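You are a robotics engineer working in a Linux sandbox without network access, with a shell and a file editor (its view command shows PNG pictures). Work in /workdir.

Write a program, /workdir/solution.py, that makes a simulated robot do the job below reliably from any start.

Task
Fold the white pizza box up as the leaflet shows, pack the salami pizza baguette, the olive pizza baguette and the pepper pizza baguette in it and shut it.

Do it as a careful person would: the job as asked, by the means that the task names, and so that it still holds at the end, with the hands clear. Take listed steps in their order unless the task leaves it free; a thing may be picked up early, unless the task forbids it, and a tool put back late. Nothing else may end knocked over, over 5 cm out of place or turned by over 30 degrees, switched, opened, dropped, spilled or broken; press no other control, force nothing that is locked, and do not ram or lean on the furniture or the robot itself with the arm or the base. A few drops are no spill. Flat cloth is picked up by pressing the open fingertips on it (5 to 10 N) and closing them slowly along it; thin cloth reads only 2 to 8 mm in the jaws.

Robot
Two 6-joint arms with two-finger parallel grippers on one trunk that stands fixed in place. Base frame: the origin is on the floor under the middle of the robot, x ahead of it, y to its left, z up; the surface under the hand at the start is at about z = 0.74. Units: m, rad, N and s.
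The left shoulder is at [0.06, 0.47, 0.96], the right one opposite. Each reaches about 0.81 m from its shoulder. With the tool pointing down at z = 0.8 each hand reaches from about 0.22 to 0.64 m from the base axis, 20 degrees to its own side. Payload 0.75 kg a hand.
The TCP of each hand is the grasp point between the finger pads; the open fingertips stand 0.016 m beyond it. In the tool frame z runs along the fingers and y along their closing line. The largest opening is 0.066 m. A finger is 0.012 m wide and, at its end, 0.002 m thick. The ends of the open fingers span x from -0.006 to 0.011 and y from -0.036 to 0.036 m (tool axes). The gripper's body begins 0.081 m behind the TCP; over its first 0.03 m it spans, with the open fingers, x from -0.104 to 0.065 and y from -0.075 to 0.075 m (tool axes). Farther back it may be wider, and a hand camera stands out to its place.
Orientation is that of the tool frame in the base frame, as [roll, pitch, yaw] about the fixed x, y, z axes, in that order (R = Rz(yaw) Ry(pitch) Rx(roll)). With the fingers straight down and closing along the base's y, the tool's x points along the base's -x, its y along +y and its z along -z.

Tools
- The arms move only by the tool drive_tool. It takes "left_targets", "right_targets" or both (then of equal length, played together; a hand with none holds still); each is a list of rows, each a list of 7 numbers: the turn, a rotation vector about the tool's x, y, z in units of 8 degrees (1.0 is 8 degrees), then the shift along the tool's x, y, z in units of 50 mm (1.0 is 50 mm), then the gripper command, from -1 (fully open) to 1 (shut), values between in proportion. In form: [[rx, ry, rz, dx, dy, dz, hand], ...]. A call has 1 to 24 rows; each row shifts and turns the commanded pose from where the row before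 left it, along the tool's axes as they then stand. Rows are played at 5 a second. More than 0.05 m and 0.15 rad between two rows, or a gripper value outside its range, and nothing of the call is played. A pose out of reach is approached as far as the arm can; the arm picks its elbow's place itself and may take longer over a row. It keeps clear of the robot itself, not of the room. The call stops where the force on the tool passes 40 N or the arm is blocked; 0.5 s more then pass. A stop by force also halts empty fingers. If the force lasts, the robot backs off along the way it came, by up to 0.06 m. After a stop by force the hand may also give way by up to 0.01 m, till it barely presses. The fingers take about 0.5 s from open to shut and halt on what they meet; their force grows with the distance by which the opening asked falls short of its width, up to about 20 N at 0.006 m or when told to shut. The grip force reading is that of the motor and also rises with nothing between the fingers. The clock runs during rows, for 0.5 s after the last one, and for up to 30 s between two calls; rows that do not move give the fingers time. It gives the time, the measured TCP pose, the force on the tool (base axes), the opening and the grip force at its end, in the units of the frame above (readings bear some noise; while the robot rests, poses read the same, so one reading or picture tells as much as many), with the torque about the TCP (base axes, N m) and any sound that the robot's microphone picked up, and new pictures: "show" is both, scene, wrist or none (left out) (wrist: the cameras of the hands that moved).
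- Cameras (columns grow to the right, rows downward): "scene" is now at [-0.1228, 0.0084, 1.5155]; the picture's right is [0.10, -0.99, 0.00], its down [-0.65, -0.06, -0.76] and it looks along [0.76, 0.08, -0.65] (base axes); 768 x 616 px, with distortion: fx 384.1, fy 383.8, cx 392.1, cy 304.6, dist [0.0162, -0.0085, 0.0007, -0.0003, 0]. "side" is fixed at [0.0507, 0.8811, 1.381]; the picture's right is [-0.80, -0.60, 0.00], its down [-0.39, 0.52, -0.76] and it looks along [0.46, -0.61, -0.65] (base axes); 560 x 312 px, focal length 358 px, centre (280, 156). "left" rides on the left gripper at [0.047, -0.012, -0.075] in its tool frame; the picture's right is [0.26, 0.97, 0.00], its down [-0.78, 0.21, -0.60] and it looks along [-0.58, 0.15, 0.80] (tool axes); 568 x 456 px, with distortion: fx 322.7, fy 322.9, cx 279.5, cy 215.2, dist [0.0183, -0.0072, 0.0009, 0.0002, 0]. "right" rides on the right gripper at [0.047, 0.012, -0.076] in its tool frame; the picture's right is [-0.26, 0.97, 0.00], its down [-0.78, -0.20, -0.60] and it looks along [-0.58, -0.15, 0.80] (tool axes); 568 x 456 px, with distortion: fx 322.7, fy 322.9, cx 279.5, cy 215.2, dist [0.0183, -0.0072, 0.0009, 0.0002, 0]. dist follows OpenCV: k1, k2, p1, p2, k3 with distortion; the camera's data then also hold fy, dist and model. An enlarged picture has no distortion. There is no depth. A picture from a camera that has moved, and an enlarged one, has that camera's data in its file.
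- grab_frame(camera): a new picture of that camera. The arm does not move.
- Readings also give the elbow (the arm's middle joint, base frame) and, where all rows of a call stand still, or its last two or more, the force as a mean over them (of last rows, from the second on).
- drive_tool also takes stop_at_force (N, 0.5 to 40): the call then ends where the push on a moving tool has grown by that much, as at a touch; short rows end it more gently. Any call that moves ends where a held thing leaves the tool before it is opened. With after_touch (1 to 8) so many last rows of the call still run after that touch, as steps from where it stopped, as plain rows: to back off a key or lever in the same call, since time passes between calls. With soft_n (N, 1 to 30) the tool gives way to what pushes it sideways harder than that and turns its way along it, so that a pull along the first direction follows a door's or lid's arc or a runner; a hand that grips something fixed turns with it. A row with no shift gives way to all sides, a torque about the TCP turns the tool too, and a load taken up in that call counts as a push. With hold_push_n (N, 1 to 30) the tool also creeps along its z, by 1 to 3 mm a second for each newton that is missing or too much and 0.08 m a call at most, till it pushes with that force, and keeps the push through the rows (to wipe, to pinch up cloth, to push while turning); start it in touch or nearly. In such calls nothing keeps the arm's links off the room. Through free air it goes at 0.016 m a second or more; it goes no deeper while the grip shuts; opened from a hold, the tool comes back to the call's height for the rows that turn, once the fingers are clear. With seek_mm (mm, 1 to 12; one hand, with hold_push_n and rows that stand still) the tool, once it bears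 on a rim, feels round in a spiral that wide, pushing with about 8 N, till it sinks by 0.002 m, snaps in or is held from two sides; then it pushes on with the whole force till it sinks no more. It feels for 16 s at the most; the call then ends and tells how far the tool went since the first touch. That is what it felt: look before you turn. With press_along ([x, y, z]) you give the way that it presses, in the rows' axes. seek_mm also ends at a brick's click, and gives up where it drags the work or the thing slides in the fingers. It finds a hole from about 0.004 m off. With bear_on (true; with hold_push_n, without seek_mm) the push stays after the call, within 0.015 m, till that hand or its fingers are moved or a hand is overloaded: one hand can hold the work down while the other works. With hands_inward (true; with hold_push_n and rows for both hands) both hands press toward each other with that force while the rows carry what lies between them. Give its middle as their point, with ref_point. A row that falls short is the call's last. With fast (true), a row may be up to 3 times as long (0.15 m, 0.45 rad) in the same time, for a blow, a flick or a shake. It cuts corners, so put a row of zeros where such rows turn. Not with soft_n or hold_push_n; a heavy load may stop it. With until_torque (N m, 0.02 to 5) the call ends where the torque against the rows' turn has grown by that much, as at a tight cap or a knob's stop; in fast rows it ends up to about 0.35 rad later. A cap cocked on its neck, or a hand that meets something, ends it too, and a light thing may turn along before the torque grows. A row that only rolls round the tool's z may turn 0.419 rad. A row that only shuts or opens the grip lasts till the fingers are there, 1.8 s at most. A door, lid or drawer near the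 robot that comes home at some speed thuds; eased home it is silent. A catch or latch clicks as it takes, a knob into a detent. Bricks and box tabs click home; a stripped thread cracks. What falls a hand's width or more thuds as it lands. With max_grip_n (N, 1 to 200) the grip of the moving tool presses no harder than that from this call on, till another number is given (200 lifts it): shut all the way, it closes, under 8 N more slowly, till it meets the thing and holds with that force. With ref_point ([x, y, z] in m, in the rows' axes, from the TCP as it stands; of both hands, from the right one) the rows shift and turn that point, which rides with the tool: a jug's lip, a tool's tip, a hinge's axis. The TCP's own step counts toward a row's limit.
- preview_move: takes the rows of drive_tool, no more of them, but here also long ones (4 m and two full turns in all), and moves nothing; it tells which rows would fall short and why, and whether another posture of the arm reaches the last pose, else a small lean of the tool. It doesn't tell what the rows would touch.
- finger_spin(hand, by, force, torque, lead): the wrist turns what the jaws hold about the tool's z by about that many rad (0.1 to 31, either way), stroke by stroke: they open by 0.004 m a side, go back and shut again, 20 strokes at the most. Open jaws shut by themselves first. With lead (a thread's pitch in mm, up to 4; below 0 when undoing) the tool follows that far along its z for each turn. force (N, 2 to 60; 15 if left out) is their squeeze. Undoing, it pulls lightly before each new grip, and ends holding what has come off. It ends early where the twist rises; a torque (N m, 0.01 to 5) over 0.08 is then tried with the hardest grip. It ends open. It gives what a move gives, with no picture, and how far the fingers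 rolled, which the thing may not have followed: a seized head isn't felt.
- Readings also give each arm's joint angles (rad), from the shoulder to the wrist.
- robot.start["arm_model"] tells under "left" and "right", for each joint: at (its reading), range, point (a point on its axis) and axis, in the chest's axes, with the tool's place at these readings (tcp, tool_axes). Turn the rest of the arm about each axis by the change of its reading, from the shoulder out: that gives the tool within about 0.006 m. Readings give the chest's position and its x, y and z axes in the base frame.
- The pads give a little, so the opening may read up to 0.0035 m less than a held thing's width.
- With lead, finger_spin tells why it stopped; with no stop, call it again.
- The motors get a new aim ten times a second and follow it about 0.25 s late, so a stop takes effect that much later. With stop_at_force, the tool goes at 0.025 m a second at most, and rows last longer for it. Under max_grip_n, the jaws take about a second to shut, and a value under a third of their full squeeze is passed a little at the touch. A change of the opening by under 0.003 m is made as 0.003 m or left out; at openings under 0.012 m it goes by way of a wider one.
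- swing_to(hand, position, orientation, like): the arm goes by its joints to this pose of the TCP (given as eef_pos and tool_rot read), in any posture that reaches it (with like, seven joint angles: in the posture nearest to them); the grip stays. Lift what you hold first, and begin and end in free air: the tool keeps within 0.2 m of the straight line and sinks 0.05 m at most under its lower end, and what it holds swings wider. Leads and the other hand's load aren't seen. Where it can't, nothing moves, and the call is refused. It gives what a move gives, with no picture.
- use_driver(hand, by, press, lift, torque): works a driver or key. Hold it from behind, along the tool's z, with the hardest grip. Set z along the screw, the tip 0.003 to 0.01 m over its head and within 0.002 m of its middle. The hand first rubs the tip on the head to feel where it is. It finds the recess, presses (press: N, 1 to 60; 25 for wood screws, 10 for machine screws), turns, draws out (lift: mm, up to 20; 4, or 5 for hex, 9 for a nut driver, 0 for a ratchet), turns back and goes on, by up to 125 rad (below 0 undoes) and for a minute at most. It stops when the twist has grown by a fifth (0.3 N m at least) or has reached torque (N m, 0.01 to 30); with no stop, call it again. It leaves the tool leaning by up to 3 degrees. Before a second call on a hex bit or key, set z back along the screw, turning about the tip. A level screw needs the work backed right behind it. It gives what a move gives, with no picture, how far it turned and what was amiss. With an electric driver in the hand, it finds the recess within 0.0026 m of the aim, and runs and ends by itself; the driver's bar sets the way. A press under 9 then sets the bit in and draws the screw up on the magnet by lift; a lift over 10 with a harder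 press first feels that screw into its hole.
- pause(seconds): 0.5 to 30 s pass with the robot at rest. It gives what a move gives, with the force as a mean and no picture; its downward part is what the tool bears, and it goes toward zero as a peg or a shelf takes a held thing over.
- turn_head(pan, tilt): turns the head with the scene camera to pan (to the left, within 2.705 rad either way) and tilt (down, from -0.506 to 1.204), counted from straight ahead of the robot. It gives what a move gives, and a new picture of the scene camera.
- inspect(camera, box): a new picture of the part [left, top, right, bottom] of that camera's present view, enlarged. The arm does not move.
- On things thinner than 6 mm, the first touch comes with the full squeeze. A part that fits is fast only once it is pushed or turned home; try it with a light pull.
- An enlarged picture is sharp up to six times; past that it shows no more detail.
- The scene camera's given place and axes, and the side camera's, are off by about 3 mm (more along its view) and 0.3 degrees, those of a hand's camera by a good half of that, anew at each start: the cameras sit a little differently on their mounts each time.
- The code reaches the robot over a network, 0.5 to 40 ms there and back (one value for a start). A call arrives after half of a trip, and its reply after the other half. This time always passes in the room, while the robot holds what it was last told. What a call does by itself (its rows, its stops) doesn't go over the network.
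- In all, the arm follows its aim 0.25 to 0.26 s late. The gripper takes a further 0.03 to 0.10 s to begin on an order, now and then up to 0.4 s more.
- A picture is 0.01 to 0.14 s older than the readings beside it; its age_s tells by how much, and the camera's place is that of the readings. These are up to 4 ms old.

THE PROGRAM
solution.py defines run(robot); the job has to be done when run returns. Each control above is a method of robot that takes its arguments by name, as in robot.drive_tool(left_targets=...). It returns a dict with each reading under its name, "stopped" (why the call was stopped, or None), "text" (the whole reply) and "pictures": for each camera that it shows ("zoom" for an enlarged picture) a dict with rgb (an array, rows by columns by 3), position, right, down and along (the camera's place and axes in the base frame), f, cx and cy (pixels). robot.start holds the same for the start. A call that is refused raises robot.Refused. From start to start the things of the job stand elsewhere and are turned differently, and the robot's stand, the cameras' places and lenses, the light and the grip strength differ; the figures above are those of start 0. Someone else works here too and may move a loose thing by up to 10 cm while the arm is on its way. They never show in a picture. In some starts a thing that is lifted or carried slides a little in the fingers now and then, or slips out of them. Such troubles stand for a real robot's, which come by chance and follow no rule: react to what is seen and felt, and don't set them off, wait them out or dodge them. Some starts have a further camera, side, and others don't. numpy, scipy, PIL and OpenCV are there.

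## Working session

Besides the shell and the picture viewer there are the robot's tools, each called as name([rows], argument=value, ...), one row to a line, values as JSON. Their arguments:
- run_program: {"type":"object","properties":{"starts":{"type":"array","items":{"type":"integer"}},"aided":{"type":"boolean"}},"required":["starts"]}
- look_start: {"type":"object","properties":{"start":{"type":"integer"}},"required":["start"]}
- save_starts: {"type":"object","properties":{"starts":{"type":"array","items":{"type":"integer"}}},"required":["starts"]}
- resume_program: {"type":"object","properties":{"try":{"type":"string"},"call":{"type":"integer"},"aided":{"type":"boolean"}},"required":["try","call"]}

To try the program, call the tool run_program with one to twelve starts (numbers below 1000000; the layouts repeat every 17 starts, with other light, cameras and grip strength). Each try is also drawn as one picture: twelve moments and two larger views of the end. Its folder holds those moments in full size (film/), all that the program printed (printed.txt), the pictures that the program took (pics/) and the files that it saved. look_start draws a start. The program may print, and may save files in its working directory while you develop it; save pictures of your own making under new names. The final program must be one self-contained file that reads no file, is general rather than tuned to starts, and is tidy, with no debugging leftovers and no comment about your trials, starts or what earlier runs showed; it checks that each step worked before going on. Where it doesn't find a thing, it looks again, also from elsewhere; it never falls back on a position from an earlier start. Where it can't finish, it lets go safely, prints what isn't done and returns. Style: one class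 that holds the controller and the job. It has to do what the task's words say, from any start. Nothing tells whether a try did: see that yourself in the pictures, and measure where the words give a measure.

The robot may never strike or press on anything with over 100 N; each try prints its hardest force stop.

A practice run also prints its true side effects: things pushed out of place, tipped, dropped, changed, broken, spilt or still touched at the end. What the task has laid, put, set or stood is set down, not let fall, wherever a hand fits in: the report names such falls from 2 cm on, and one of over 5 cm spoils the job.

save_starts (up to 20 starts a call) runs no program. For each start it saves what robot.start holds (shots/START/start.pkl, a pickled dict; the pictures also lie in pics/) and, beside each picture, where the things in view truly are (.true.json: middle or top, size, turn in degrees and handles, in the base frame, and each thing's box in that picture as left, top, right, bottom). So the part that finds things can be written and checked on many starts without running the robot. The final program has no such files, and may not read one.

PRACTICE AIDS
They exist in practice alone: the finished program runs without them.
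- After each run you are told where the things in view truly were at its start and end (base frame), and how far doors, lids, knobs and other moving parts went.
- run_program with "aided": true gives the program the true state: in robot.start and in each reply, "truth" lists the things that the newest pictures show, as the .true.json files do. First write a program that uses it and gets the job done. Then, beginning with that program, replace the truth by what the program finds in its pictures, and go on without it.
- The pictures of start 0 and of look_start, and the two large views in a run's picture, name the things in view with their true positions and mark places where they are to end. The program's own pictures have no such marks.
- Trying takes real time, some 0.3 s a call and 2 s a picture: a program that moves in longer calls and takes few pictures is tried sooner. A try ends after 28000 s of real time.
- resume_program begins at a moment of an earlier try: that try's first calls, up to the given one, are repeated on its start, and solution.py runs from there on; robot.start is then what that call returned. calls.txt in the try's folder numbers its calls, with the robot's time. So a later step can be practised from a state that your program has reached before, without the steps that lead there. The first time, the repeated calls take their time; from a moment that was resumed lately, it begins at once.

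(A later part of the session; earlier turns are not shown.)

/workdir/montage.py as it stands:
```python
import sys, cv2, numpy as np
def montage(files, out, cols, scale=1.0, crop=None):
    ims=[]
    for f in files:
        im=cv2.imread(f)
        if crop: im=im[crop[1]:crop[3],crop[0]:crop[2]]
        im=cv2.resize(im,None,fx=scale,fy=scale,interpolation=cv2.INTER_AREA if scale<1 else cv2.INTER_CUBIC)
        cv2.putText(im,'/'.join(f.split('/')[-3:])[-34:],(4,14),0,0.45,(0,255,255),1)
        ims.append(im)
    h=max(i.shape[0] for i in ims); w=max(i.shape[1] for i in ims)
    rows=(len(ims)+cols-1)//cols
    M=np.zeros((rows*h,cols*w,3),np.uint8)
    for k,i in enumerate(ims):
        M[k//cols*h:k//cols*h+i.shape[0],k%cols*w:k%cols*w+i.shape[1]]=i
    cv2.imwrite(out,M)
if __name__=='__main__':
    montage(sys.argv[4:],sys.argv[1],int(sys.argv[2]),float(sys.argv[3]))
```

```bash
cd /workdir && ls && cat kin.py && cat boxm.py
```

```text
__pycache__
boxm.py
cal1.py
dev.py
geo0.py
id1.py
id2.py
id3.py
kin.py
last.sh
m1.png
m2.png
montage.py
pics
runs
shots
solution.py
start0
import numpy as np
from scipy.spatial.transform import Rotation as Rot
def rot(axis,a):
    c,s=np.cos(a),np.sin(a)
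    return {0:np.array([[1,0,0],[0,c,-s],[0,s,c]]),1:np.array([[c,0,s],[0,1,0],[-s,0,c]]),2:np.array([[c,-s,0],[s,c,0],[0,0,1]])}[axis]
L1,A1,L2,L3=0.30585,0.1958,0.300,0.1997
SH={'left':np.array([0.06,0.47,0.96]),'right':np.array([0.06,-0.47,0.96])}
SG={'left':-1,'right':1}
T0=np.array([[0,0,1],[0,1,0],[-1,0,0.]])  # tool axes in the hand link: z forward, x down
def frames(h,q):
    s=SG[h]; q=[q[0],q[1],q[3],q[4],q[5],q[6]] if len(q)==7 else q
    R0=rot(2,s*q[0]);R1=R0@rot(1,q[1]+A1-np.pi/2);e=SH[h]+R1[:,0]*L1
    R2=R0@rot(1,q[1]+q[2]-np.pi/2);w=e+R2[:,0]*L2
    R3=R2@rot(0,s*q[3]);R4=R3@rot(1,q[4]);R5=R4@rot(0,s*q[5])
    p=w+R5[:,0]*L3
    axes=[np.array([0,0,s*1.]),R0[:,1],R0[:,1],s*R2[:,0],R3[:,1],s*R4[:,0]]
    pts=[SH[h],SH[h],e,w,w,w]
    return p,R5@T0,np.array(axes),np.array(pts)
def fk(h,q): return frames(h,q)[:2]
def jac(h,q):
    p,R,a,o=frames(h,q); return np.vstack([np.cross(a,p-o).T,a.T])
def ik(h,p,R,flip=False):
    s=SG[h];w=np.array(p)-L3*R[:,2]-SH[h];r=np.hypot(w[0],w[1]);d=np.linalg.norm(w)
    if d>L1+L2: return None
    hd=np.arctan2(w[1],w[0]);el=np.arctan2(w[2],r)
    up=el+np.arccos((L1*L1+d*d-L2*L2)/(2*L1*d));fo=el-np.arccos((L2*L2+d*d-L1*L1)/(2*L2*d))
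    q1=np.pi/2-up-A1;q2=-fo+np.pi/2-q1
    M=(rot(2,hd)@rot(1,-fo)).T@R@T0.T
    b=np.arccos(np.clip(M[0,0],-1,1));a=np.arctan2(M[1,0],-M[2,0]);c=np.arctan2(M[0,1],M[0,2])
    if flip: b=-b;a=(a+2*np.pi)%(2*np.pi)-np.pi;c=(c+2*np.pi)%(2*np.pi)-np.pi
    return np.array([s*hd,q1,q2,s*a,b,s*c])
if __name__=='__main__':
    for h,q,p,r in [('left',[0.478, 0.215, 0.0, 1.522, 0.0, 1.417, 0.476],[0.429, 0.2788, 0.9911],[3.135, -0.01, 3.141]),('right',[0.874, 1.148, 0.0, 0.461, 0.517, 1.475, 0.852],[0.3761, 0.0612, 0.8438],[2.751, -0.348, -3.086]),('left',[-0.49, -0.108, 0.0, 1.735, 0.014, 1.518, -0.49],[0.3488, 0.6209, 1.048],[-3.126, 0.004, -3.139])]:
        P,R=fk(h,q);Q=Rot.from_euler('xyz',r).as_matrix();print(P-p,Rot.from_matrix(R@Q.T).as_rotvec(),ik(h,p,Q))
import numpy as np, cv2
from scipy.spatial.transform import Rotation as Rot
T=0.003
def mirror(half): return half+[(-x,y) for x,y in half[::-1]]
def flipx(p): return [(-x,y) for x,y in p[::-1]]
SIDE=[(.1065,-.1045),(.156,-.1045),(.156,.1045),(.1065,.1045)]
FEAR=[(.110,-.164),(.1445,-.164),(.1545,-.1445),(.1545,-.1033),(.110,-.1033)]
BEAR=[(.110,.1033),(.1545,.1033),(.1545,.140),(.1445,.1595),(.110,.1595)]
WING=[(.1015,.1625),(.110,.164),(.121,.172),(.131,.184),(.1433,.206),(.1433,.3365),(.1015,.352)]
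# name: parent, pivot, axis, outline (counter-clockwise seen from the inside face)
PANELS={
 'bottom':(None,None,None,mirror([(.1065,-.1065),(.1065,.1065)])),
 'right side':('bottom',(.1065,0),(0,-1),SIDE),
 'left side':('bottom',(-.1065,0),(0,1),flipx(SIDE)),
 'right front ear':('right side',(0,-.1033),(-1,0),FEAR),
 'left front ear':('left side',(0,-.1033),(-1,0),flipx(FEAR)),
 'right back ear':('right side',(0,.1033),(1,0),BEAR),
 'left back ear':('left side',(0,.1033),(1,0),flipx(BEAR)),
 'front wall':('bottom',(0,-.1065),(-1,0),mirror([(.108,-.1567),(.108,-.1065)])),
 'wall top':('front wall',(0,-.1557),(-1,0),mirror([(.1035,-.1626),(.1035,-.1557)])),
 'inner wall':('wall top',(0,-.1626),(-1,0),mirror([(.043,-.2105),(.045,-.2135),(.077,-.2135),(.079,-.2105),(.101,-.2105),(.1035,-.1626)])),
 'back wall':('bottom',(0,.1065),(1,0),mirror([(.107,.1065),(.107,.1559)])),
 'lid':('back wall',(0,.1559),(1,0),mirror([(.103,.1559),(.103,.359)])),
 'right lid wing':('lid',(.1015,0),(0,-1),WING),
 'left lid wing':('lid',(-.1015,0),(0,1),flipx(WING)),
 'lid flap':('lid',(0,.3575),(1,0),mirror([(.0965,.3575),(.086,.3995)])),
}
SLOTS=[[(.0415,-.1025),(.078,-.1025),(.078,-.0985),(.0415,-.0985)]];SLOTS.append(flipx(SLOTS[0]))
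def panel_frames(ang):
    F={}
    for n,(par,piv,ax,_) in PANELS.items():
        if par is None: F[n]=(np.eye(3),np.array([0,0,T/2]));continue
        R0,t0=F[par];R=Rot.from_rotvec(np.r_[ax,0]*np.radians(ang.get(n,0))).as_matrix();p=np.r_[piv,0]
        F[n]=(R0@R,t0+R0@(p-R@p))
    return F
def flat_outline(step=0.004):
    pts=[];nrm=[]
    polys=[np.array(v[3]) for v in PANELS.values()]
    def inside(p): return any(cv2.pointPolygonTest((q*1e4).astype('f4'),tuple((p*1e4).astype(float)),False)>=0 for q in polys)
    for poly,hole in [(q,0) for q in polys]+[(np.array(s)[::-1],1) for s in SLOTS]:
        for a,b in zip(poly,np.roll(poly,-1,0)):
            L=np.linalg.norm(b-a);t=(b-a)/L;n=np.array([t[1],-t[0]]);k=max(1,int(L/step))
            if L<0.005: continue
            for s in (np.arange(k)+.5)/k:
                p=a+(b-a)*s
                if hole or not inside(p+n*0.001): pts.append(np.r_[p,T]);nrm.append(np.r_[n,0])
    return np.array(pts),np.array(nrm)
def cam_pose(pic): return np.array(pic['position'],float),np.array([pic['right'],pic['down'],pic['along']],float).T
def project(pic,P,pose=None):
    c,R=pose if pose is not None else cam_pose(pic)
    d=(np.asarray(P)-c)@R;z=np.maximum(d[...,2],1e-3);x,y=d[...,0]/z,d[...,1]/z
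    if pic.get('dist') is not None:
        k1,k2,p1,p2,k3=pic['dist'];r=np.minimum(x*x+y*y,2.0);g=1+k1*r+k2*r*r+k3*r**3
        x,y=x*g+2*p1*x*y+p2*(r+2*x*x),y*g+p1*(r+2*y*y)+2*p2*x*y
    return np.stack([pic['cx']+pic['f']*x,pic['cy']+pic.get('fy',pic['f'])*y],-1)
def true_box(T_):
    c=np.array(T_['white pizza box']['centre']);A=[];B=[]
    P={'left side':(-.1065,0),'right side':(.1065,0),'front wall':(0,-.1065),'back wall':(0,.1065)}
    A=[(0,0)];B=[c[:2]]
    for n,p in P.items():
        if 'white pizza box '+n in T_: A.append(p);B.append(T_['white pizza box '+n]['pivot'][:2])
    A=np.array(A);B=np.array(B);a=A-A.mean(0);b=B-B.mean(0)
    yaw=np.arctan2((a[:,0]*b[:,1]-a[:,1]*b[:,0]).sum(),(a*b).sum()) if len(A)>2 else np.radians(T_['white pizza box']['yaw'])
    R=Rot.from_euler('z',yaw).as_matrix()
    return np.r_[B.mean(0)-R[:2,:2]@A.mean(0),0.74],R
```

```bash
cd /workdir && cat dev.py && cat solution.py && cat cal1.py && cat last.sh
```

```text
import numpy as np, json, cv2, time, kin
from scipy.spatial.transform import Rotation as Rot
from boxm import *
np.set_printoptions(precision=1,suppress=True,linewidth=170)
DOWN=np.diag([-1.,1,-1])
def Rz(a): return Rot.from_euler('z',a,degrees=True).as_matrix()
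def Ry(a): return Rot.from_euler('y',a,degrees=True).as_matrix()
def Rx(a): return Rot.from_euler('x',a,degrees=True).as_matrix()
def sind(a): return np.sin(np.radians(a))
def cosd(a): return np.cos(np.radians(a))
def V(*a): return np.array(a,float)
def grip(w): return float(np.clip(1-2*w/0.066,-1,1))
SHORT={'left side':'LS','right side':'RS','left front ear':'LF','right front ear':'RF','left back ear':'LB','right back ear':'RB','front wall':'FW','wall top':'WT','inner wall':'IW','back wall':'BW','lid':'LID','left lid wing':'LW','right lid wing':'RW','lid flap':'FL'}
class Dev:
    def __init__(s,robot):
        s.r=robot; s.last=robot.start; s.cmd={}; s.g={}; s.T={}; s.bias={}; s.f=open('log.txt','w'); s.n=0
        s.cam=dict(robot.start.get('pictures') or {})
        for h in ('left','right'):
            s.cmd[h]=s.pose(h); s.bias[h]=(np.zeros(3),np.eye(3)); s.g[h]=grip(s.last[h+'_grip_width'])
        s.take(robot.start)
    def log(s,*a): print(*a,file=s.f,flush=True)
    def take(s,r):
        if 'left_eef_pos' in r: s.last=r
        for t in r.get('truth') or []: s.T[t['name']]=t
        s.seen=[t['name'] for t in r.get('truth') or []]
        for k,p in (r.get('pictures') or {}).items(): s.cam[k]=p
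        return r
    def box(s): s.c,s.B=true_box({k:v for k,v in s.T.items() if k in s.seen or k=='white pizza box'}); return s.c,s.B
    def pose(s,h):
        return np.array(s.last[h+'_eef_pos']),Rot.from_euler('xyz',s.last[h+'_tool_rot']).as_matrix()
    def true(s,h):
        p,R=s.pose(h);b,D=s.bias[h];return p+b,D@R
    def rows(s,h,poses):
        p,R=s.cmd[h];out=[]
        for q,Q,g in poses:
            out.append([*(Rot.from_matrix(R.T@Q).as_rotvec()/np.radians(8)),*(R.T@(q-p)/0.05),g]);p,R=q,Q
            j=kin.ik(h,q,Q)
            if j is None or j[2]<0.3 or j[4]<0.15 or j[4]>2.15 or abs(j[5])>3.0 or j[1]>1.2: s.log('!! IK',h,q*1000,j if j is None else np.degrees(j))
        s.cmd[h]=(p,R);s.g[h]=g
        return [[float(x) for x in r] for r in out]
    def interp(s,h,keys,step=0.03,astep=0.12):
        p,R=s.cmd[h];g0=s.g[h];out=[]
        for q,Q,g in keys:
            q=np.array(q,float);Q=R if Q is None else Q;g=g0 if g is None else g
            w=Rot.from_matrix(R.T@Q).as_rotvec()
            n=int(max(1,np.ceil(np.linalg.norm(q-p)/step),np.ceil(np.linalg.norm(w)/astep)))
            out+=[(p+(q-p)*k/n,R@Rot.from_rotvec(w*k/n).as_matrix(),g0+(g-g0)*k/n) for k in range(1,n+1)]
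            p,R,g0=q,Q,g
        return out
    def play(s,h,poses,**kw):
        for i in range(0,len(poses),24):
            k=dict(kw)
            if i+24<len(poses): k.pop('show',None)
            s.take(s.r.drive_tool(**{h+'_targets':s.rows(h,poses[i:i+24])},**k))
            if s.last['stopped']:
                s.log('STOP',s.last['stopped'])
                s.cmd[h]=s.pose(h);break
        extra=[l for l in s.last['text'].split('\n') if not l.startswith(('left_','right_','time_s','chest','head pan','left joints','right joints','stops so'))]
        if extra: s.log('   text:',extra)
        return s.last
    def go(s,h,q,Q=None,g=None,step=0.03,**kw): return s.play(h,s.interp(h,[(q,Q,g)],step),**kw)
    # box frame: P is the point `pt` of the tool (default: middle of the finger ends)
    def tocmd(s,h,P,Q,pt=(0.002,0,0.016)):
        b,D=s.bias[h];R=s.B@Q;return s.c+s.B@np.array(P)-R@np.array(pt)-b,D.T@R
    def bpath(s,h,keys,pt=(0.002,0,0.016),step=0.03,astep=0.12,off=None,**kw):
        K=[]
        for P,Q,w in keys:
            p,R=s.tocmd(h,P,Q,pt)
            if off is not None: p=p+off[0];R=off[1]@R
            K.append((p,R,None if w is None else grip(w)))
        s.aim=s.tocmd(h,P,Q,pt)
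        return s.play(h,s.interp(h,K,step,astep),**kw)
    def bgo(s,h,P,Q,w=None,fix=0,**kw):
        s.bpath(h,[(P,Q,w)],**kw)
        for i in range(fix): s.trim(h)
    def trim(s,h):
        p,R=s.pose(h);a,A=s.aim;c,C=s.cmd[h]
        s.go(h,c+(a-p),A@R.T@C)
    def off(s,h):
        p,R=s.pose(h);c,C=s.cmd[h];return c-p,C@R.T
    def tip(s,h,pt=(0.002,0,0.016)):
        p,R=s.true(h);return s.B.T@(p+R@np.array(pt)-s.c)
    def rep(s,tag='',h='left'):
        p,R=s.true(h);w=s.last[h+'_grip_width'];b=s.T['white pizza box']
        a=' '.join('%s %.0f'%(v,s.T['white pizza box '+k]['now']) for k,v in SHORT.items() if 'white pizza box '+k in s.seen and abs(s.T['white pizza box '+k]['now'])>0.5)
        s.log(tag,'| t',s.last['time_s'],'y-',s.tip(h,(.002,-w/2,.016))*1000,'y+',s.tip(h,(.002,w/2,.016))*1000,'w %.1f'%(w*1000),'gf',s.last[h+'_gripper_force'],'lag',s.B.T@s.off(h)[0]*1000,'F',s.B.T@s.last[h+'_contact_force'],'| box',s.B.T@(np.array(b['centre'])-s.c)*1000,b['yaw'],b['tilt'],a)
    def zoom(s,P=(0,0,0.03),half=80,cam='scene'):
        u,v=project(s.cam[cam],s.c+s.B@np.array(P));H,W=s.cam[cam]['rgb'].shape[:2]
        u=np.clip(u,half,W-half);v=np.clip(v,half*.8,H-half*.8)
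        return s.take(s.r.inspect(camera=cam,box=[int(u-half),int(v-half*.8),int(u+half),int(v+half*.8)]))['pictures']['zoom']
    def head(s,pan,tilt): s.take(s.r.turn_head(pan=pan,tilt=tilt))
    def grab(s,cam): return s.take(s.r.grab_frame(camera=cam))['pictures'][cam]
    def calib(s,h,keep=None):
        import cal1
        pic=s.grab(h);m=np.ones(len(cal1.PTS),bool) if keep is None else keep(cal1.PTS)
        (c1,R1),nin,n,e,sd=cal1.fit(pic,cal1.PTS[m]@s.B.T+s.c,cal1.NRM[m]@s.B.T)
        c0,R0=cam_pose(pic);D=R1@R0.T;p=s.pose(h)[0];s.bias[h]=(c1+D@(p-c0)-p,D)
        s.log('calib',nin,n,sd[:3]*1000,s.bias[h][0]*1000,Rot.from_matrix(D).as_rotvec(degrees=True))
def touch(d,h,force=8,step=0.003,n=14):
    """lower until the upward force reading is `force`"""
    for i in range(n):
        f=d.last[h+'_contact_force'][2]
        if f>force-1 and i>0: break
        d.go(h,d.cmd[h][0]-[0,0,np.clip((force-f)/2000,0.001,step)])
Dev.touch=touch
def regulate(d,h,force=8,tol=2.5):
    f=d.last[h+'_contact_force'][2]
    if abs(f-force)>tol: return V(0,0,np.clip((f-force)/2500,-0.003,0.003))
    return V(0,0,0)
Dev.regulate=regulate
import sys; sys.path.insert(0,'/workdir')
from dev import *
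Q0=Rz(-90)@DOWN
def about(d,h,pt,dR,dz=0,w=None,**kw):
    p,R=d.cmd[h];X=p+R@np.array(pt);R2=d.B@dR@d.B.T@R
    keys=[]
    n=max(1,int(np.ceil(Rot.from_matrix(dR).magnitude()/0.05)))
    for k in range(1,n+1):
        Rk=d.B@Rot.from_rotvec(Rot.from_matrix(dR).as_rotvec()*k/n).as_matrix()@d.B.T@R
        keys.append((X+np.array(dz)*k/n-Rk@np.array(pt),Rk,d.g[h] if w is None else grip(w)))
    d.play(h,keys,**kw)
def run(robot):
    d=Dev(robot);h='left';d.box()
    d.head(0.45,0.9)
    d.go('right',[0.3,-0.35,1.05],DOWN)
    for sg in (-1,1):
        d.box()
        d.bgo(h,(sg*0.128,0,0.07),Q0,0.066)
        ptB=lambda w:(0.002,sg*w/2,0.016); ptA=lambda w:(0.002,-sg*(w/2+0.002),0.016)
        Q=Ry(sg*5)@Q0; w=0.064
        d.bgo(h,(sg*0.163,0,0.010),Q,w,pt=ptB(w),fix=1);d.rep('above')
        d.touch(h,7);d.rep('down')
        d.go(h,d.cmd[h][0],g=1,max_grip_n=5);d.rep('shut')
        phi=-5
        for dp in [3,3,6,8,8,8,8,8]:
            phi+=dp
            about(d,h,ptA(d.last[h+'_grip_width']),Ry(-sg*dp),d.regulate(h));d.rep('roll %d'%phi)
        d.grab('left');d.zoom((sg*.1,0,0.03))
        d.go(h,d.cmd[h][0]+[0,0,0.012],g=grip(0.066));d.rep('open')
        d.bgo(h,(sg*0.125,0,0.07),Q0,0.066);d.rep('away')
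        d.take(robot.pause(seconds=5));d.rep('wait')
        d.box()
        Q=Ry(sg*10)@Q0; w=0.06
        d.bgo(h,(sg*0.100,0,0.012),Q,w,pt=ptA(w),fix=1);d.rep('above')
        d.touch(h,7);d.rep('down')
        for w2 in [0.05,0.04,0.03,0.02,0.01,0.0]:
            p,R=d.cmd[h]
            d.go(h,p+R@(np.array(ptA(w))-ptA(w2))+d.regulate(h),g=grip(w2),max_grip_n=8);d.rep('close %.2f'%w2);w=w2
        d.grab('left');d.zoom((sg*.1,0,0.03))
        phi=-10
        for dp in [10,10,10,10]:
            phi+=dp
            about(d,h,ptA(d.last[h+'_grip_width']),Ry(-sg*dp),d.regulate(h));d.rep('roll %d'%phi)
        d.go(h,d.cmd[h][0]+[0,0,0.012],g=grip(0.05));d.rep('open')
        d.bgo(h,(sg*0.08,0,0.08),Ry(-sg*20)@Q0,0.05);d.rep('away')
        d.take(robot.pause(seconds=5));d.rep('wait')
        d.zoom((0,0,0),100);d.rep()
import pickle,sys,kin
from boxm import *
from scipy.ndimage import map_coordinates
np.set_printoptions(precision=1,suppress=True,linewidth=170)
PTS,NRM=flat_outline()
def fit(pic,P,N,dbg=None):
    rgb=pic['rgb'].astype('f4');b=cv2.GaussianBlur(rgb[...,2],(0,0),0.7);r=cv2.GaussianBlur(rgb[...,0],(0,0),0.7)
    dark=cv2.morphologyEx((rgb.max(2)<60).astype('u1'),cv2.MORPH_OPEN,np.ones((7,7)));dark=cv2.dilate(dark,np.ones((5,5)))
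    c0,R0=cam_pose(pic);H,W=b.shape
    card=(b>0.75*r)&(b>90)
    wood=(b<0.68*r)&(r>70)
    def pose(x): return c0+x[:3],Rot.from_rotvec(x[3:]).as_matrix()@R0
    best=None
    # coarse rotation search
    sc=cv2.GaussianBlur(card.astype('f4'),(0,0),2);sw=cv2.GaussianBlur(wood.astype('f4'),(0,0),2)
    rng=np.random.default_rng(0)
    def score(x):
        a=project(pic,P-N*0.004,pose(x));o=project(pic,P+N*0.004,pose(x))
        return (map_coordinates(sc,a.T[::-1],order=1)*map_coordinates(sw,o.T[::-1],order=1)).sum()
    cand=[np.r_[0,0,0,rng.normal(0,0.04,3)] for _ in range(400)];cand.sort(key=score,reverse=True)
    res=[]
    for x in cand[:4]:
      for rad in [20,14,10,7,5,4,3,3,3]:
        u=project(pic,P,pose(x));n=project(pic,P+N*1e-4,pose(x))-u;t=project(pic,P+np.cross(N,[0,0,1])*1e-4,pose(x))-u
        t/=np.linalg.norm(t,axis=1)[:,None]+1e-12;m=np.c_[t[:,1],-t[:,0]];m*=np.sign((m*n).sum(1))[:,None]
        s=np.arange(-rad-1,rad+1.01,0.5);S=u[:,None]+m[:,None]*s[None,:,None]
        v=map_coordinates(b,S.transpose(2,0,1)[::-1],order=1);ok=(map_coordinates(dark,S.transpose(2,0,1)[::-1],order=0,cval=1)==0)
        g=(v[:,:-2]-v[:,2:])*ok[:,1:-1]*ok[:,:-2]*ok[:,2:];g=g/(v[:,:-2]+20)
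        k=np.clip(g.argmax(1),1,g.shape[1]-2);i=np.arange(len(k));den=g[i,k-1]-2*g[i,k]+g[i,k+1]
        off=s[k+1]+0.25*np.clip((g[i,k-1]-g[i,k+1])/np.minimum(den,-1e-9),-1,1)
        good=(g[i,k]>0.1)&ok[:,len(s)//2]&((P-c0)@R0[:,2]>0.03)
        tg=u+m*off[:,None]
        for it in range(3):
            f=lambda y:((project(pic,P[good],pose(y))-tg[good])*m[good]).sum(1)
            e=f(x);J=np.array([(f(x+d*1e-5)-e)/1e-5 for d in np.eye(6)]).T
            w=1/(1+(e/max(0.5,rad/5))**2);Pr=np.diag([1/0.01**2]*3+[1/0.06**2]*3)*4
            A=J.T@(J*w[:,None])+Pr;x=x-np.linalg.solve(A,J.T@(w*e)+Pr@x)
      res.append(((np.abs(e)<1).sum(),x,e,A,good,tg))
    nin,x,e,A,good,tg=max(res,key=lambda r:r[0])
    if dbg is not None:
        im=pic['rgb'][...,::-1].copy()
        for p in project(pic,P,pose(x)):
            if np.abs(p).max()<2000: cv2.circle(im,tuple(np.round(p).astype(int)),1,(255,0,0),-1)
        dbg.append(im)
    return pose(x),nin,len(e),np.median(np.abs(e)),np.sqrt(np.diag(np.linalg.inv(A)))
if __name__=='__main__':
    T_,log=pickle.load(open(sys.argv[1],'rb'));c,Rb=true_box(T_);dbg=[];out=[]
    for r in log:
        h='left' if 'left' in r['pictures'] else 'right'
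        pic=r['pictures'][h];(c1,R1),nin,n,e,sd=fit(pic,PTS@Rb.T+c,NRM@Rb.T,dbg)
        c0,R0=cam_pose(pic);D=R1@R0.T;p=np.array(r[h+'_eef_pos']);pt=c1+D@(p-c0);Rt=Rot.from_euler('xyz',r[h+'_tool_rot']).as_matrix()
        q=np.delete(r[h+'_joint angles'],2);w=Rot.from_matrix(D).as_rotvec()
        dq=np.linalg.solve(kin.jac(h,q),np.r_[pt-p,w])
        print(nin,n,'%.2f'%e,'sd',sd[:3]*1000,'dp',(pt-p)*1000,'w',np.degrees(w),'tool dp',Rt.T@(pt-p)*1000,'w',np.degrees(Rt.T@w),'dq',np.degrees(dq))
        out.append((h,q,p,Rt,pt-p,w,sd,r[h+'_contact_force']))
    pickle.dump(out,open(sys.argv[1].replace('.pkl','_fit.pkl'),'wb'))
    cv2.imwrite('m1.png',cv2.resize(np.vstack([np.hstack(dbg[i:i+4]) for i in range(0,16,4)]),None,fx=.7,fy=.7,interpolation=cv2.INTER_AREA))
#!/bin/bash
# usage: last.sh [cols] [scale] [first pic] [count]
R=$(ls -d runs/*/ | tail -1); cat $R/log.txt
python3 montage.py m1.png ${1:-4} ${2:-0.6} $(ls $R/pics/*.png | grep -v /000_ | grep -v scene | tail -n +${3:-1} | head -${4:-12})
```

View /workdir/start0/pics/000_scene.png

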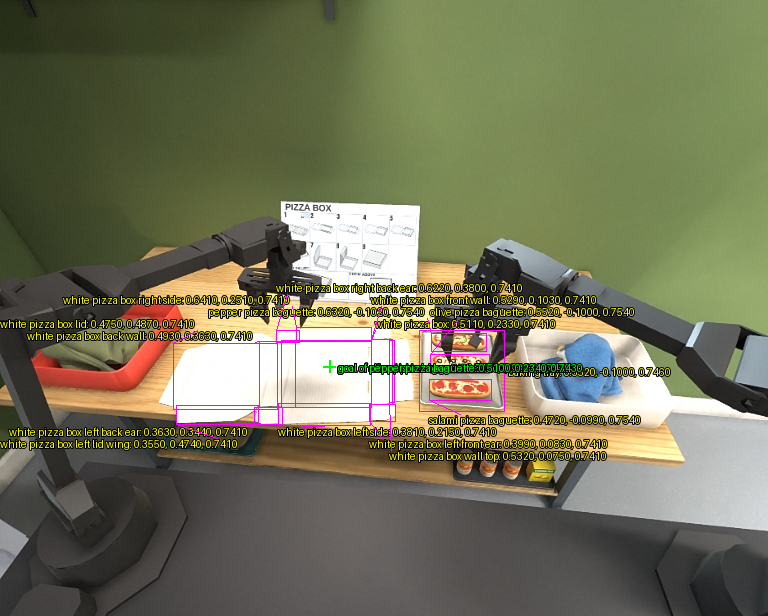

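```bash
cd /workdir && ls runs && ls runs/00[1-3]*/pics | head -60 && ls pics shots/0 shots/0/pics; cat shots/0/pics/000_scene.true.json | head -c 3500
```

```text
002_start2
003_start2
004_start2
005_start2
006_start2
007_start2
008_start2
runs/002_start2/pics:
000_left.json
000_left.png
000_right.json
000_right.png
000_scene.json
000_scene.png
000_side.json
000_side.png
003_scene.json
003_scene.png
004_zoom.json
004_zoom.png
005_zoom.json
005_zoom.png
006_zoom.json
006_zoom.png
007_zoom.json
007_zoom.png
008_zoom.json
008_zoom.png
009_zoom.json
009_zoom.png
010_zoom.json
010_zoom.png
011_zoom.json
011_zoom.png

runs/003_start2/pics:
000_left.json
000_left.png
000_right.json
000_right.png
000_scene.json
000_scene.png
000_side.json
000_side.png
001_scene.json
001_scene.png
008_zoom.json
008_zoom.png
013_zoom.json
013_zoom.png
015_zoom.json
015_zoom.png
017_zoom.json
017_zoom.png
020_zoom.json
020_zoom.png
022_zoom.json
022_zoom.png
023_right.json
023_right.png
034_zoom.json
034_zoom.png
035_right.json
035_right.png
042_zoom.json
042_zoom.png
043_right.json
pics:

shots/0:
pics
start.pkl

shots/0/pics:
000_left.json
000_left.png
000_left.true.json
000_right.json
000_right.png
000_right.true.json
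000_scene.json
000_scene.png
000_scene.true.json
000_side.json
000_side.png
000_side.true.json
{"time_s": 0.0, "things": [{"name": "white pizza box", "centre": [0.511, 0.233, 0.741], "size": [0.213, 0.213, 0.003], "yaw": 8.0, "tilt": 0, "foot_top_z": [0.74, 0.743], "box": [281, 340, 371, 407]}, {"name": "salami pizza baguette", "centre": [0.472, -0.099, 0.754], "size": [0.15, 0.05, 0.02], "yaw": -87.0, "tilt": 0, "foot_top_z": [0.744, 0.764], "box": [429, 379, 491, 400]}, {"name": "white pizza box inside", "top": [0.51, 0.234, 0.743], "size": [0.186, 0.176], "yaw": 8.0}, {"name": "olive pizza baguette", "centre": [0.552, -0.1, 0.754], "size": [0.15, 0.05, 0.02], "yaw": -89.0, "tilt": 0, "foot_top_z": [0.744, 0.764], "box": [430, 354, 489, 373]}, {"name": "pepper pizza baguette", "centre": [0.632, -0.102, 0.754], "size": [0.15, 0.05, 0.02], "yaw": -91.0, "tilt": 0, "foot_top_z": [0.744, 0.764], "box": [431, 333, 486, 351]}, {"name": "white pizza box left side", "centre": [0.381, 0.215, 0.741], "moves": "turns", "axis": [-0.14, 0.99, 0.0], "pivot": [0.405, 0.218, 0.741], "now": 0.0, "shut_open": [90.0, 0.0], "box": [278, 403, 370, 425]}, {"name": "white pizza box left back ear", "centre": [0.363, 0.344, 0.741], "handles": [[0.37, 0.366, 0.741]], "moves": "turns", "axis": [0.99, 0.14, 0.0], "pivot": [0.366, 0.317, 0.741], "now": 0.0, "shut_open": [90.0, 0.0], "box": [254, 407, 282, 424]}, {"name": "white pizza box back wall", "centre": [0.493, 0.363, 0.741], "moves": "turns", "axis": [0.99, 0.14, 0.0], "pivot": [0.496, 0.338, 0.741], "now": -0.0, "shut_open": [90.0, 0.0], "box": [259, 341, 295, 407]}, {"name": "white pizza box left front ear", "centre": [0.399, 0.083, 0.741], "handles": [[0.412, 0.062, 0.741]], "moves": "turns", "axis": [-0.99, -0.14, 0.0], "pivot": [0.394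, 0.112, 0.741], "now": -0.0, "shut_open": [90.0, 0.0], "box": [369, 404, 395, 421]}, {"name": "white pizza box front wall", "centre": [0.529, 0.103, 0.741], "moves": "turns", "axis": [-0.99, -0.14, 0.0], "pivot": [0.525, 0.127, 0.741], "now": -0.0, "shut_open": [90.0, 0.0], "box": [371, 339, 392, 404]}, {"name": "white pizza box left lid wing", "centre": [0.355, 0.474, 0.741], "handles": [[0.34, 0.483, 0.741]], "moves": "turns", "axis": [-0.14, 0.99, 0.0], "pivot": [0.374, 0.474, 0.741], "now": 0.0, "shut_open": [90.0, 0.0], "box": [176, 405, 258, 424]}, {"name": "white pizza box lid", "centre": [0.475, 0.487, 0.741], "moves": "turns", "axis": [0.99, 0.14, 0.0], "pivot": [0.489, 0.387, 0.741], "now": 0.0, "shut_open": [90.0, 0.0], "box": [173, 343, 277, 409]}, {"name": "white pizza box right side", "centre": [0.641, 0.251, 0.741], "moves": "turns", "axis": [0.14, -0.99, 0.0], "pivot": [0.616, 0.247, 0.741], "now": 0.0, "shut_open": [90.0, 0.0], "box": [296, 327, 371, 341]}, {"name": "white pizza box right back ear", "centre": [0.622, 0.38, 0.741], "handles": [[0.615, 0.4, 0.741]], "moves": "turns", "axis": [0.99, 0.14, 0.0], "pivot": [0.627, 0.353, 0.741], "now": 0.0, "shut_open": [90.0, 0.0], "box": [276, 330, 299, 342]}, {"name": "white pizza box wall top", "centre": [0.532, 0.075, 0.741], "moves": "turns", "axis": [-0.99, -0.14, 0.0], "pivot": [0.532, 0.078, 0.741], "now": -0.0, "shut_open": [90.0, 0.0], "box": [389, 340, 394, 402]}, {"name": "baking tray", "centre": [0.552, -0.1, 0.746], "size": [0.2, 0.25, 0.012], "yaw": -89.0, "tilt": 0, "foot_top_z": [0.74, 0.752], "box": [419, 330, 504, 411]}]}
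```

```bash
cd /workdir && python3 montage.py m1.png 3 0.62 runs/002_start2/pics/00[4-9]_zoom.png && ls runs/008_start2 runs/008_start2/film && cat runs/008_start2/log.txt | cut -c1-200 | head -50
```

```text
runs/008_start2:
calls.txt
film
film.png
log.txt
pics
printed.txt
solution.py

runs/008_start2/film:
00_0s.png
01_7s.png
02_21s.png
03_32s.png
04_45s.png
05_60s.png
06_71s.png
07_85s.png
08_96s.png
09_108s.png
10_120s.png
11_129s.png
above | t 8.9 y- [-162.5   -0.6    8.7] y+ [-96.9  -0.5  15. ] w 65.9 gf 0.1 lag [-6.8  2.9 -6. ] F [ 2.9 -1.3  4.4] | box [ 0.  -0.2  1. ] -3.0 0 
down | t 15.3 y- [-165.7    0.5   -3.1] y+ [-100.2    0.5    2.8] w 65.8 gf 0.0 lag [-3.6  2.  -6.4] F [-1.5  1.2  7.5] | box [ 0.  -0.2  1. ] -3.0 0 
shut | t 20.9 y- [-165.1    0.5   -3.1] y+ [-100.6    0.5    2.7] w 64.8 gf 5.0 lag [-3.7  2.  -6.3] F [-4.5  1.3 12.2] | box [ 0.  -0.2  1. ] -3.0 0 
roll -2 | t 22.3 y- [-162.5    0.7    0.7] y+ [-106.6    0.3    2.9] w 55.9 gf 0.0 lag [-2.1  1.9 -4.9] F [-4.2  2.6  5.2] | box [-4.9 -1.4  1. ] -3.0 0 
roll 1 | t 23.2 y- [-160.9    0.6    3. ] y+ [-108.7    0.3    2.8] w 52.2 gf 4.2 lag [-1.7  2.  -5.6] F [-8.3  4.   7.7] | box [-5.9 -1.5  1. ] -3.0 0 LS 3
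roll 7 | t 24.9 y- [-154.     0.7    8. ] y+ [-112.3    0.4    3.4] w 41.9 gf 0.1 lag [-3.1  1.9 -5.5] F [-3.3  1.9  4.1] | box [-8.9 -2.6  1. ] -4.0 0 
roll 15 | t 26.2 y- [-143.7    0.4    9.4] y+ [-122.6    0.2    4. ] w 21.8 gf 0.0 lag [-2.5  2.1 -4.9] F [-6.1  2.1  3.6] | box [-15.9  -2.9   1. ] -5.0 0 
roll 23 | t 27.6 y- [-133.9    1.4    4.7] y+ [-133.9    1.4    4.7] w 0.0 gf 16.1 lag [-1.3  1.1 -2.9] F [-7.9  2.8  2.9] | box [-20.8  -4.2   1. ] -5.0 0 
roll 31 | t 28.7 y- [-133.8    0.7    5. ] y+ [-133.8    0.7    5. ] w 0.0 gf 16.2 lag [-1.2  1.9 -5.2] F [-8.1  3.6  6.7] | box [-20.8  -4.2   1. ] -5.0 0 
roll 39 | t 29.9 y- [-133.7    0.9    5.2] y+ [-133.7    0.9    5.2] w 0.0 gf 16.7 lag [-1.2  1.7 -5.1] F [-9.   3.2  7.3] | box [-20.8  -4.2   1. ] -5.0 0 
roll 47 | t 31.0 y- [-133.3    0.7    5.7] y+ [-133.3    0.7    5.7] w 0.0 gf 16.4 lag [-1.4  1.9 -5.5] F [-8.   3.5  7.8] | box [-20.8  -4.2   1. ] -5.0 0 
open | t 32.3 y- [-156.1   -2.7   50. ] y+ [-115.8   -2.2    5.1] w 60.3 gf 0.1 lag [  0.9   4.9 -15. ] F [-8.   1.  26.9] | box [-2.7 -6.3  1. ] -4.0 0 
away | t 34.2 y- [-158.4    0.4   67.1] y+ [-92.5   0.3  65.7] w 65.9 gf 0.0 lag [ 0.2 -0.3  3.6] F [ 8.2 -4.2 -3.1] | box [ 4.2 -4.   1. ] -4.0 0 
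wait | t 39.7 y- [-159.     1.1   66.9] y+ [-93.1   1.   65.7] w 65.9 gf 0.0 lag [ 0.8 -1.   3.7] F [ 6.  -2.2 -3. ] | box [ 4.2 -4.   1. ] -4.0 0 
above | t 41.6 y- [-160.5   -0.5    0.6] y+ [-101.4   -0.6   11.1] w 60.1 gf 0.0 lag [-6.5  1.2 -6.1] F [ 2.1 -1.9  3.9] | box [-0.   0.4  1. ] -4.0 0 
down | t 42.4 y- [-160.5   -0.5    0.4] y+ [-101.6   -0.7   10.9] w 59.8 gf 0.0 lag [-6.4  1.2 -7.4] F [ 2.3 -0.3 10.4] | box [-0.   0.4  1. ] -4.0 0 
close 0.05 | t 43.6 y- [-160.6   -0.5    0.3] y+ [-108.9   -0.8    8.9] w 52.4 gf 4.3 lag [ 2.1  1.3 -5.6] F [-13.6   2.2  13.4] | box [-0.   0.4  1. ] -4.0 0 
close 0.04 | t 44.5 y- [-148.8    1.4    1.9] y+ [-107.     0.9    8.9] w 42.4 gf 0.9 lag [ 0.2 -0.5 -3.5] F [-6.1  3.4  2. ] | box [7.  0.9 2. ] -4.0 0 
close 0.03 | t 45.4 y- [-138.1    1.7    1.5] y+ [-108.8    1.4    6.4] w 29.7 gf 0.4 lag [ 0.7 -1.  -3.6] F [-6.   3.5  3.1] | box [16.9  1.6  2. ] -3.0 0 
close 0.02 | t 46.2 y- [-127.6   -0.2    1.2] y+ [-108.2   -0.5    4.5] w 19.7 gf 0.0 lag [ 0.   0.9 -3.6] F [-7.4  3.3  1.7] | box [27.9  2.4  2. ] -1.0 0 
close 0.01 | t 47.0 y- [-118.7   -0.8    0.6] y+ [-106.9   -0.9    2.6] w 11.9 gf 2.1 lag [-0.1  1.3 -4.1] F [-7.2  3.4  3.5] | box [36.8  4.1  2. ] -1.0 0 
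close 0.00 | t 47.7 y- [-109.1   -1.7    2.1] y+ [-106.3   -1.7    2.6] w 2.8 gf 11.2 lag [-0.2  2.  -5.8] F [-9.9  3.5 12. ] | box [45.   1.7  1. ] -1.0 0 LF 1 LB 1
roll 0 | t 49.0 y- [-107.2   -1.4    3.1] y+ [-107.2   -1.4    3.1] w 0.0 gf 0.8 lag [-0.7  1.8 -4.4] F [-7.2  3.2  4.1] | box [48.   1.9  2. ] -1.0 0 LF 1 LB 1
roll 10 | t 50.4 y- [-107.4   -2.1    3.5] y+ [-107.4   -2.1    3.5] w 0.0 gf 1.0 lag [-0.4  2.4 -6.1] F [-9.6  2.2  7.9] | box [48.   1.9  2. ] -1.0 0 LF 1 LB 1
roll 20 | t 51.7 y- [-107.3   -2.1    4.2] y+ [-107.3   -2.1    4.2] w 0.0 gf 0.6 lag [-0.4  2.5 -6.4] F [-9.2  3.2  7.2] | box [48.   1.9  2. ] -1.0 0 LF 1 LB 1
roll 30 | t 53.0 y- [-106.9   -2.1    4.7] y+ [-106.9   -2.1    4.7] w 0.0 gf 0.8 lag [-0.7  2.5 -6.7] F [-10.1   2.6   7.4] | box [48.   1.9  2. ] -1.0 0 LF 1 LB 1
STOP stopped in row 1 (left hand): the force on the tool passed its limit at 40 N (the readings are from after the stop); the commanded pose is now the measured one
   text: ['stopped in row 1 (left hand): the force on the tool passed its limit at 40 N (the readings are from after the stop); the commanded pose is now the measured one']
open | t 53.8 y- [-127.7   -4.1   26.6] y+ [-92.7  -4.6   5.4] w 40.9 gf 0.1 lag [0. 0. 0.] F [-3.   1.1  4.3] | box [63.2 -1.   2. ] -1.0 0 LF 1 LB 1
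away | t 54.9 y- [-107.4    1.9   76.1] y+ [-60.6   2.1  57.6] w 50.3 gf 0.0 lag [ 3.6 -1.8 13.3] F [ 6.9 -2.6 -4.5] | box [68.2 -0.6  2. ] -1.0 0 LF 1 LB 1
wait | t 60.5 y- [-107.5    2.2   77. ] y+ [-60.6   2.4  58.8] w 50.3 gf 0.0 lag [ 3.7 -2.1 12.2] F [ 5.2 -1.6 -3.1] | box [68.2 -0.6  2. ] -1.0 0 LF 1 LB 1
 | t 60.5 y- [-107.5    2.2   77. ] y+ [-60.6   2.4  58.8] w 50.3 gf 0.0 lag [ 3.7 -2.1 12.2] F [ 5.2 -1.6 -3.1] | box [68.2 -0.6  2. ] -1.0 0 LF 1 LB 1
!! IK left [634.1 268.1 826.9] None
!! IK left [661.1 266.8 826. ] None
   text: ['left hand out of reach, approached as far as the arm can: row 9 (row 9: joint 2 at its end (1 is at the shoulder); short by 0.017 m and 0.017 rad)']
!! IK left [663.4 266.8 797.4] None
!! IK left [665.7 266.7 768.7] None
   text: ['left hand out of reach, approached as far as the arm can: row 1 (row 1: joint 2 at its end (1 is at the shoulder); short by 0.02 m and 0.035 rad)']
!! IK left [683.1 266.4 753.7] None
!! IK left [700.6 266.2 738.6] None
!! IK left [718.  265.9 723.6] None
   text: ['left hand out of reach, approached as far as the arm can: row 1 (row 1: joint 2 at its end (1 is at the shoulder); short by 0.022 m and 0.017 rad)']
above | t 64.4 y- [48.6 -0.3 59.8] y+ [111.5  -0.7  55.7] w 63.1 gf 0.0 lag [103.8   0.7 -90.1] F [-14.2   4.1   0. ] | box [-0.2 -0.2  2. ] -1.0 0 LF 1 LB 1
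!! IK left [718.  265.9 720.6] None
!! IK left [718.  265.9 718.1] None
!! IK left [718.  265.9 715.3] None
!! IK left [718.  265.9 713. ] None
!! IK left [718.  265.9 710.6] None
!! IK left [718.  265.9 708.2] None
!! IK left [718.  265.9 706. ] None
```

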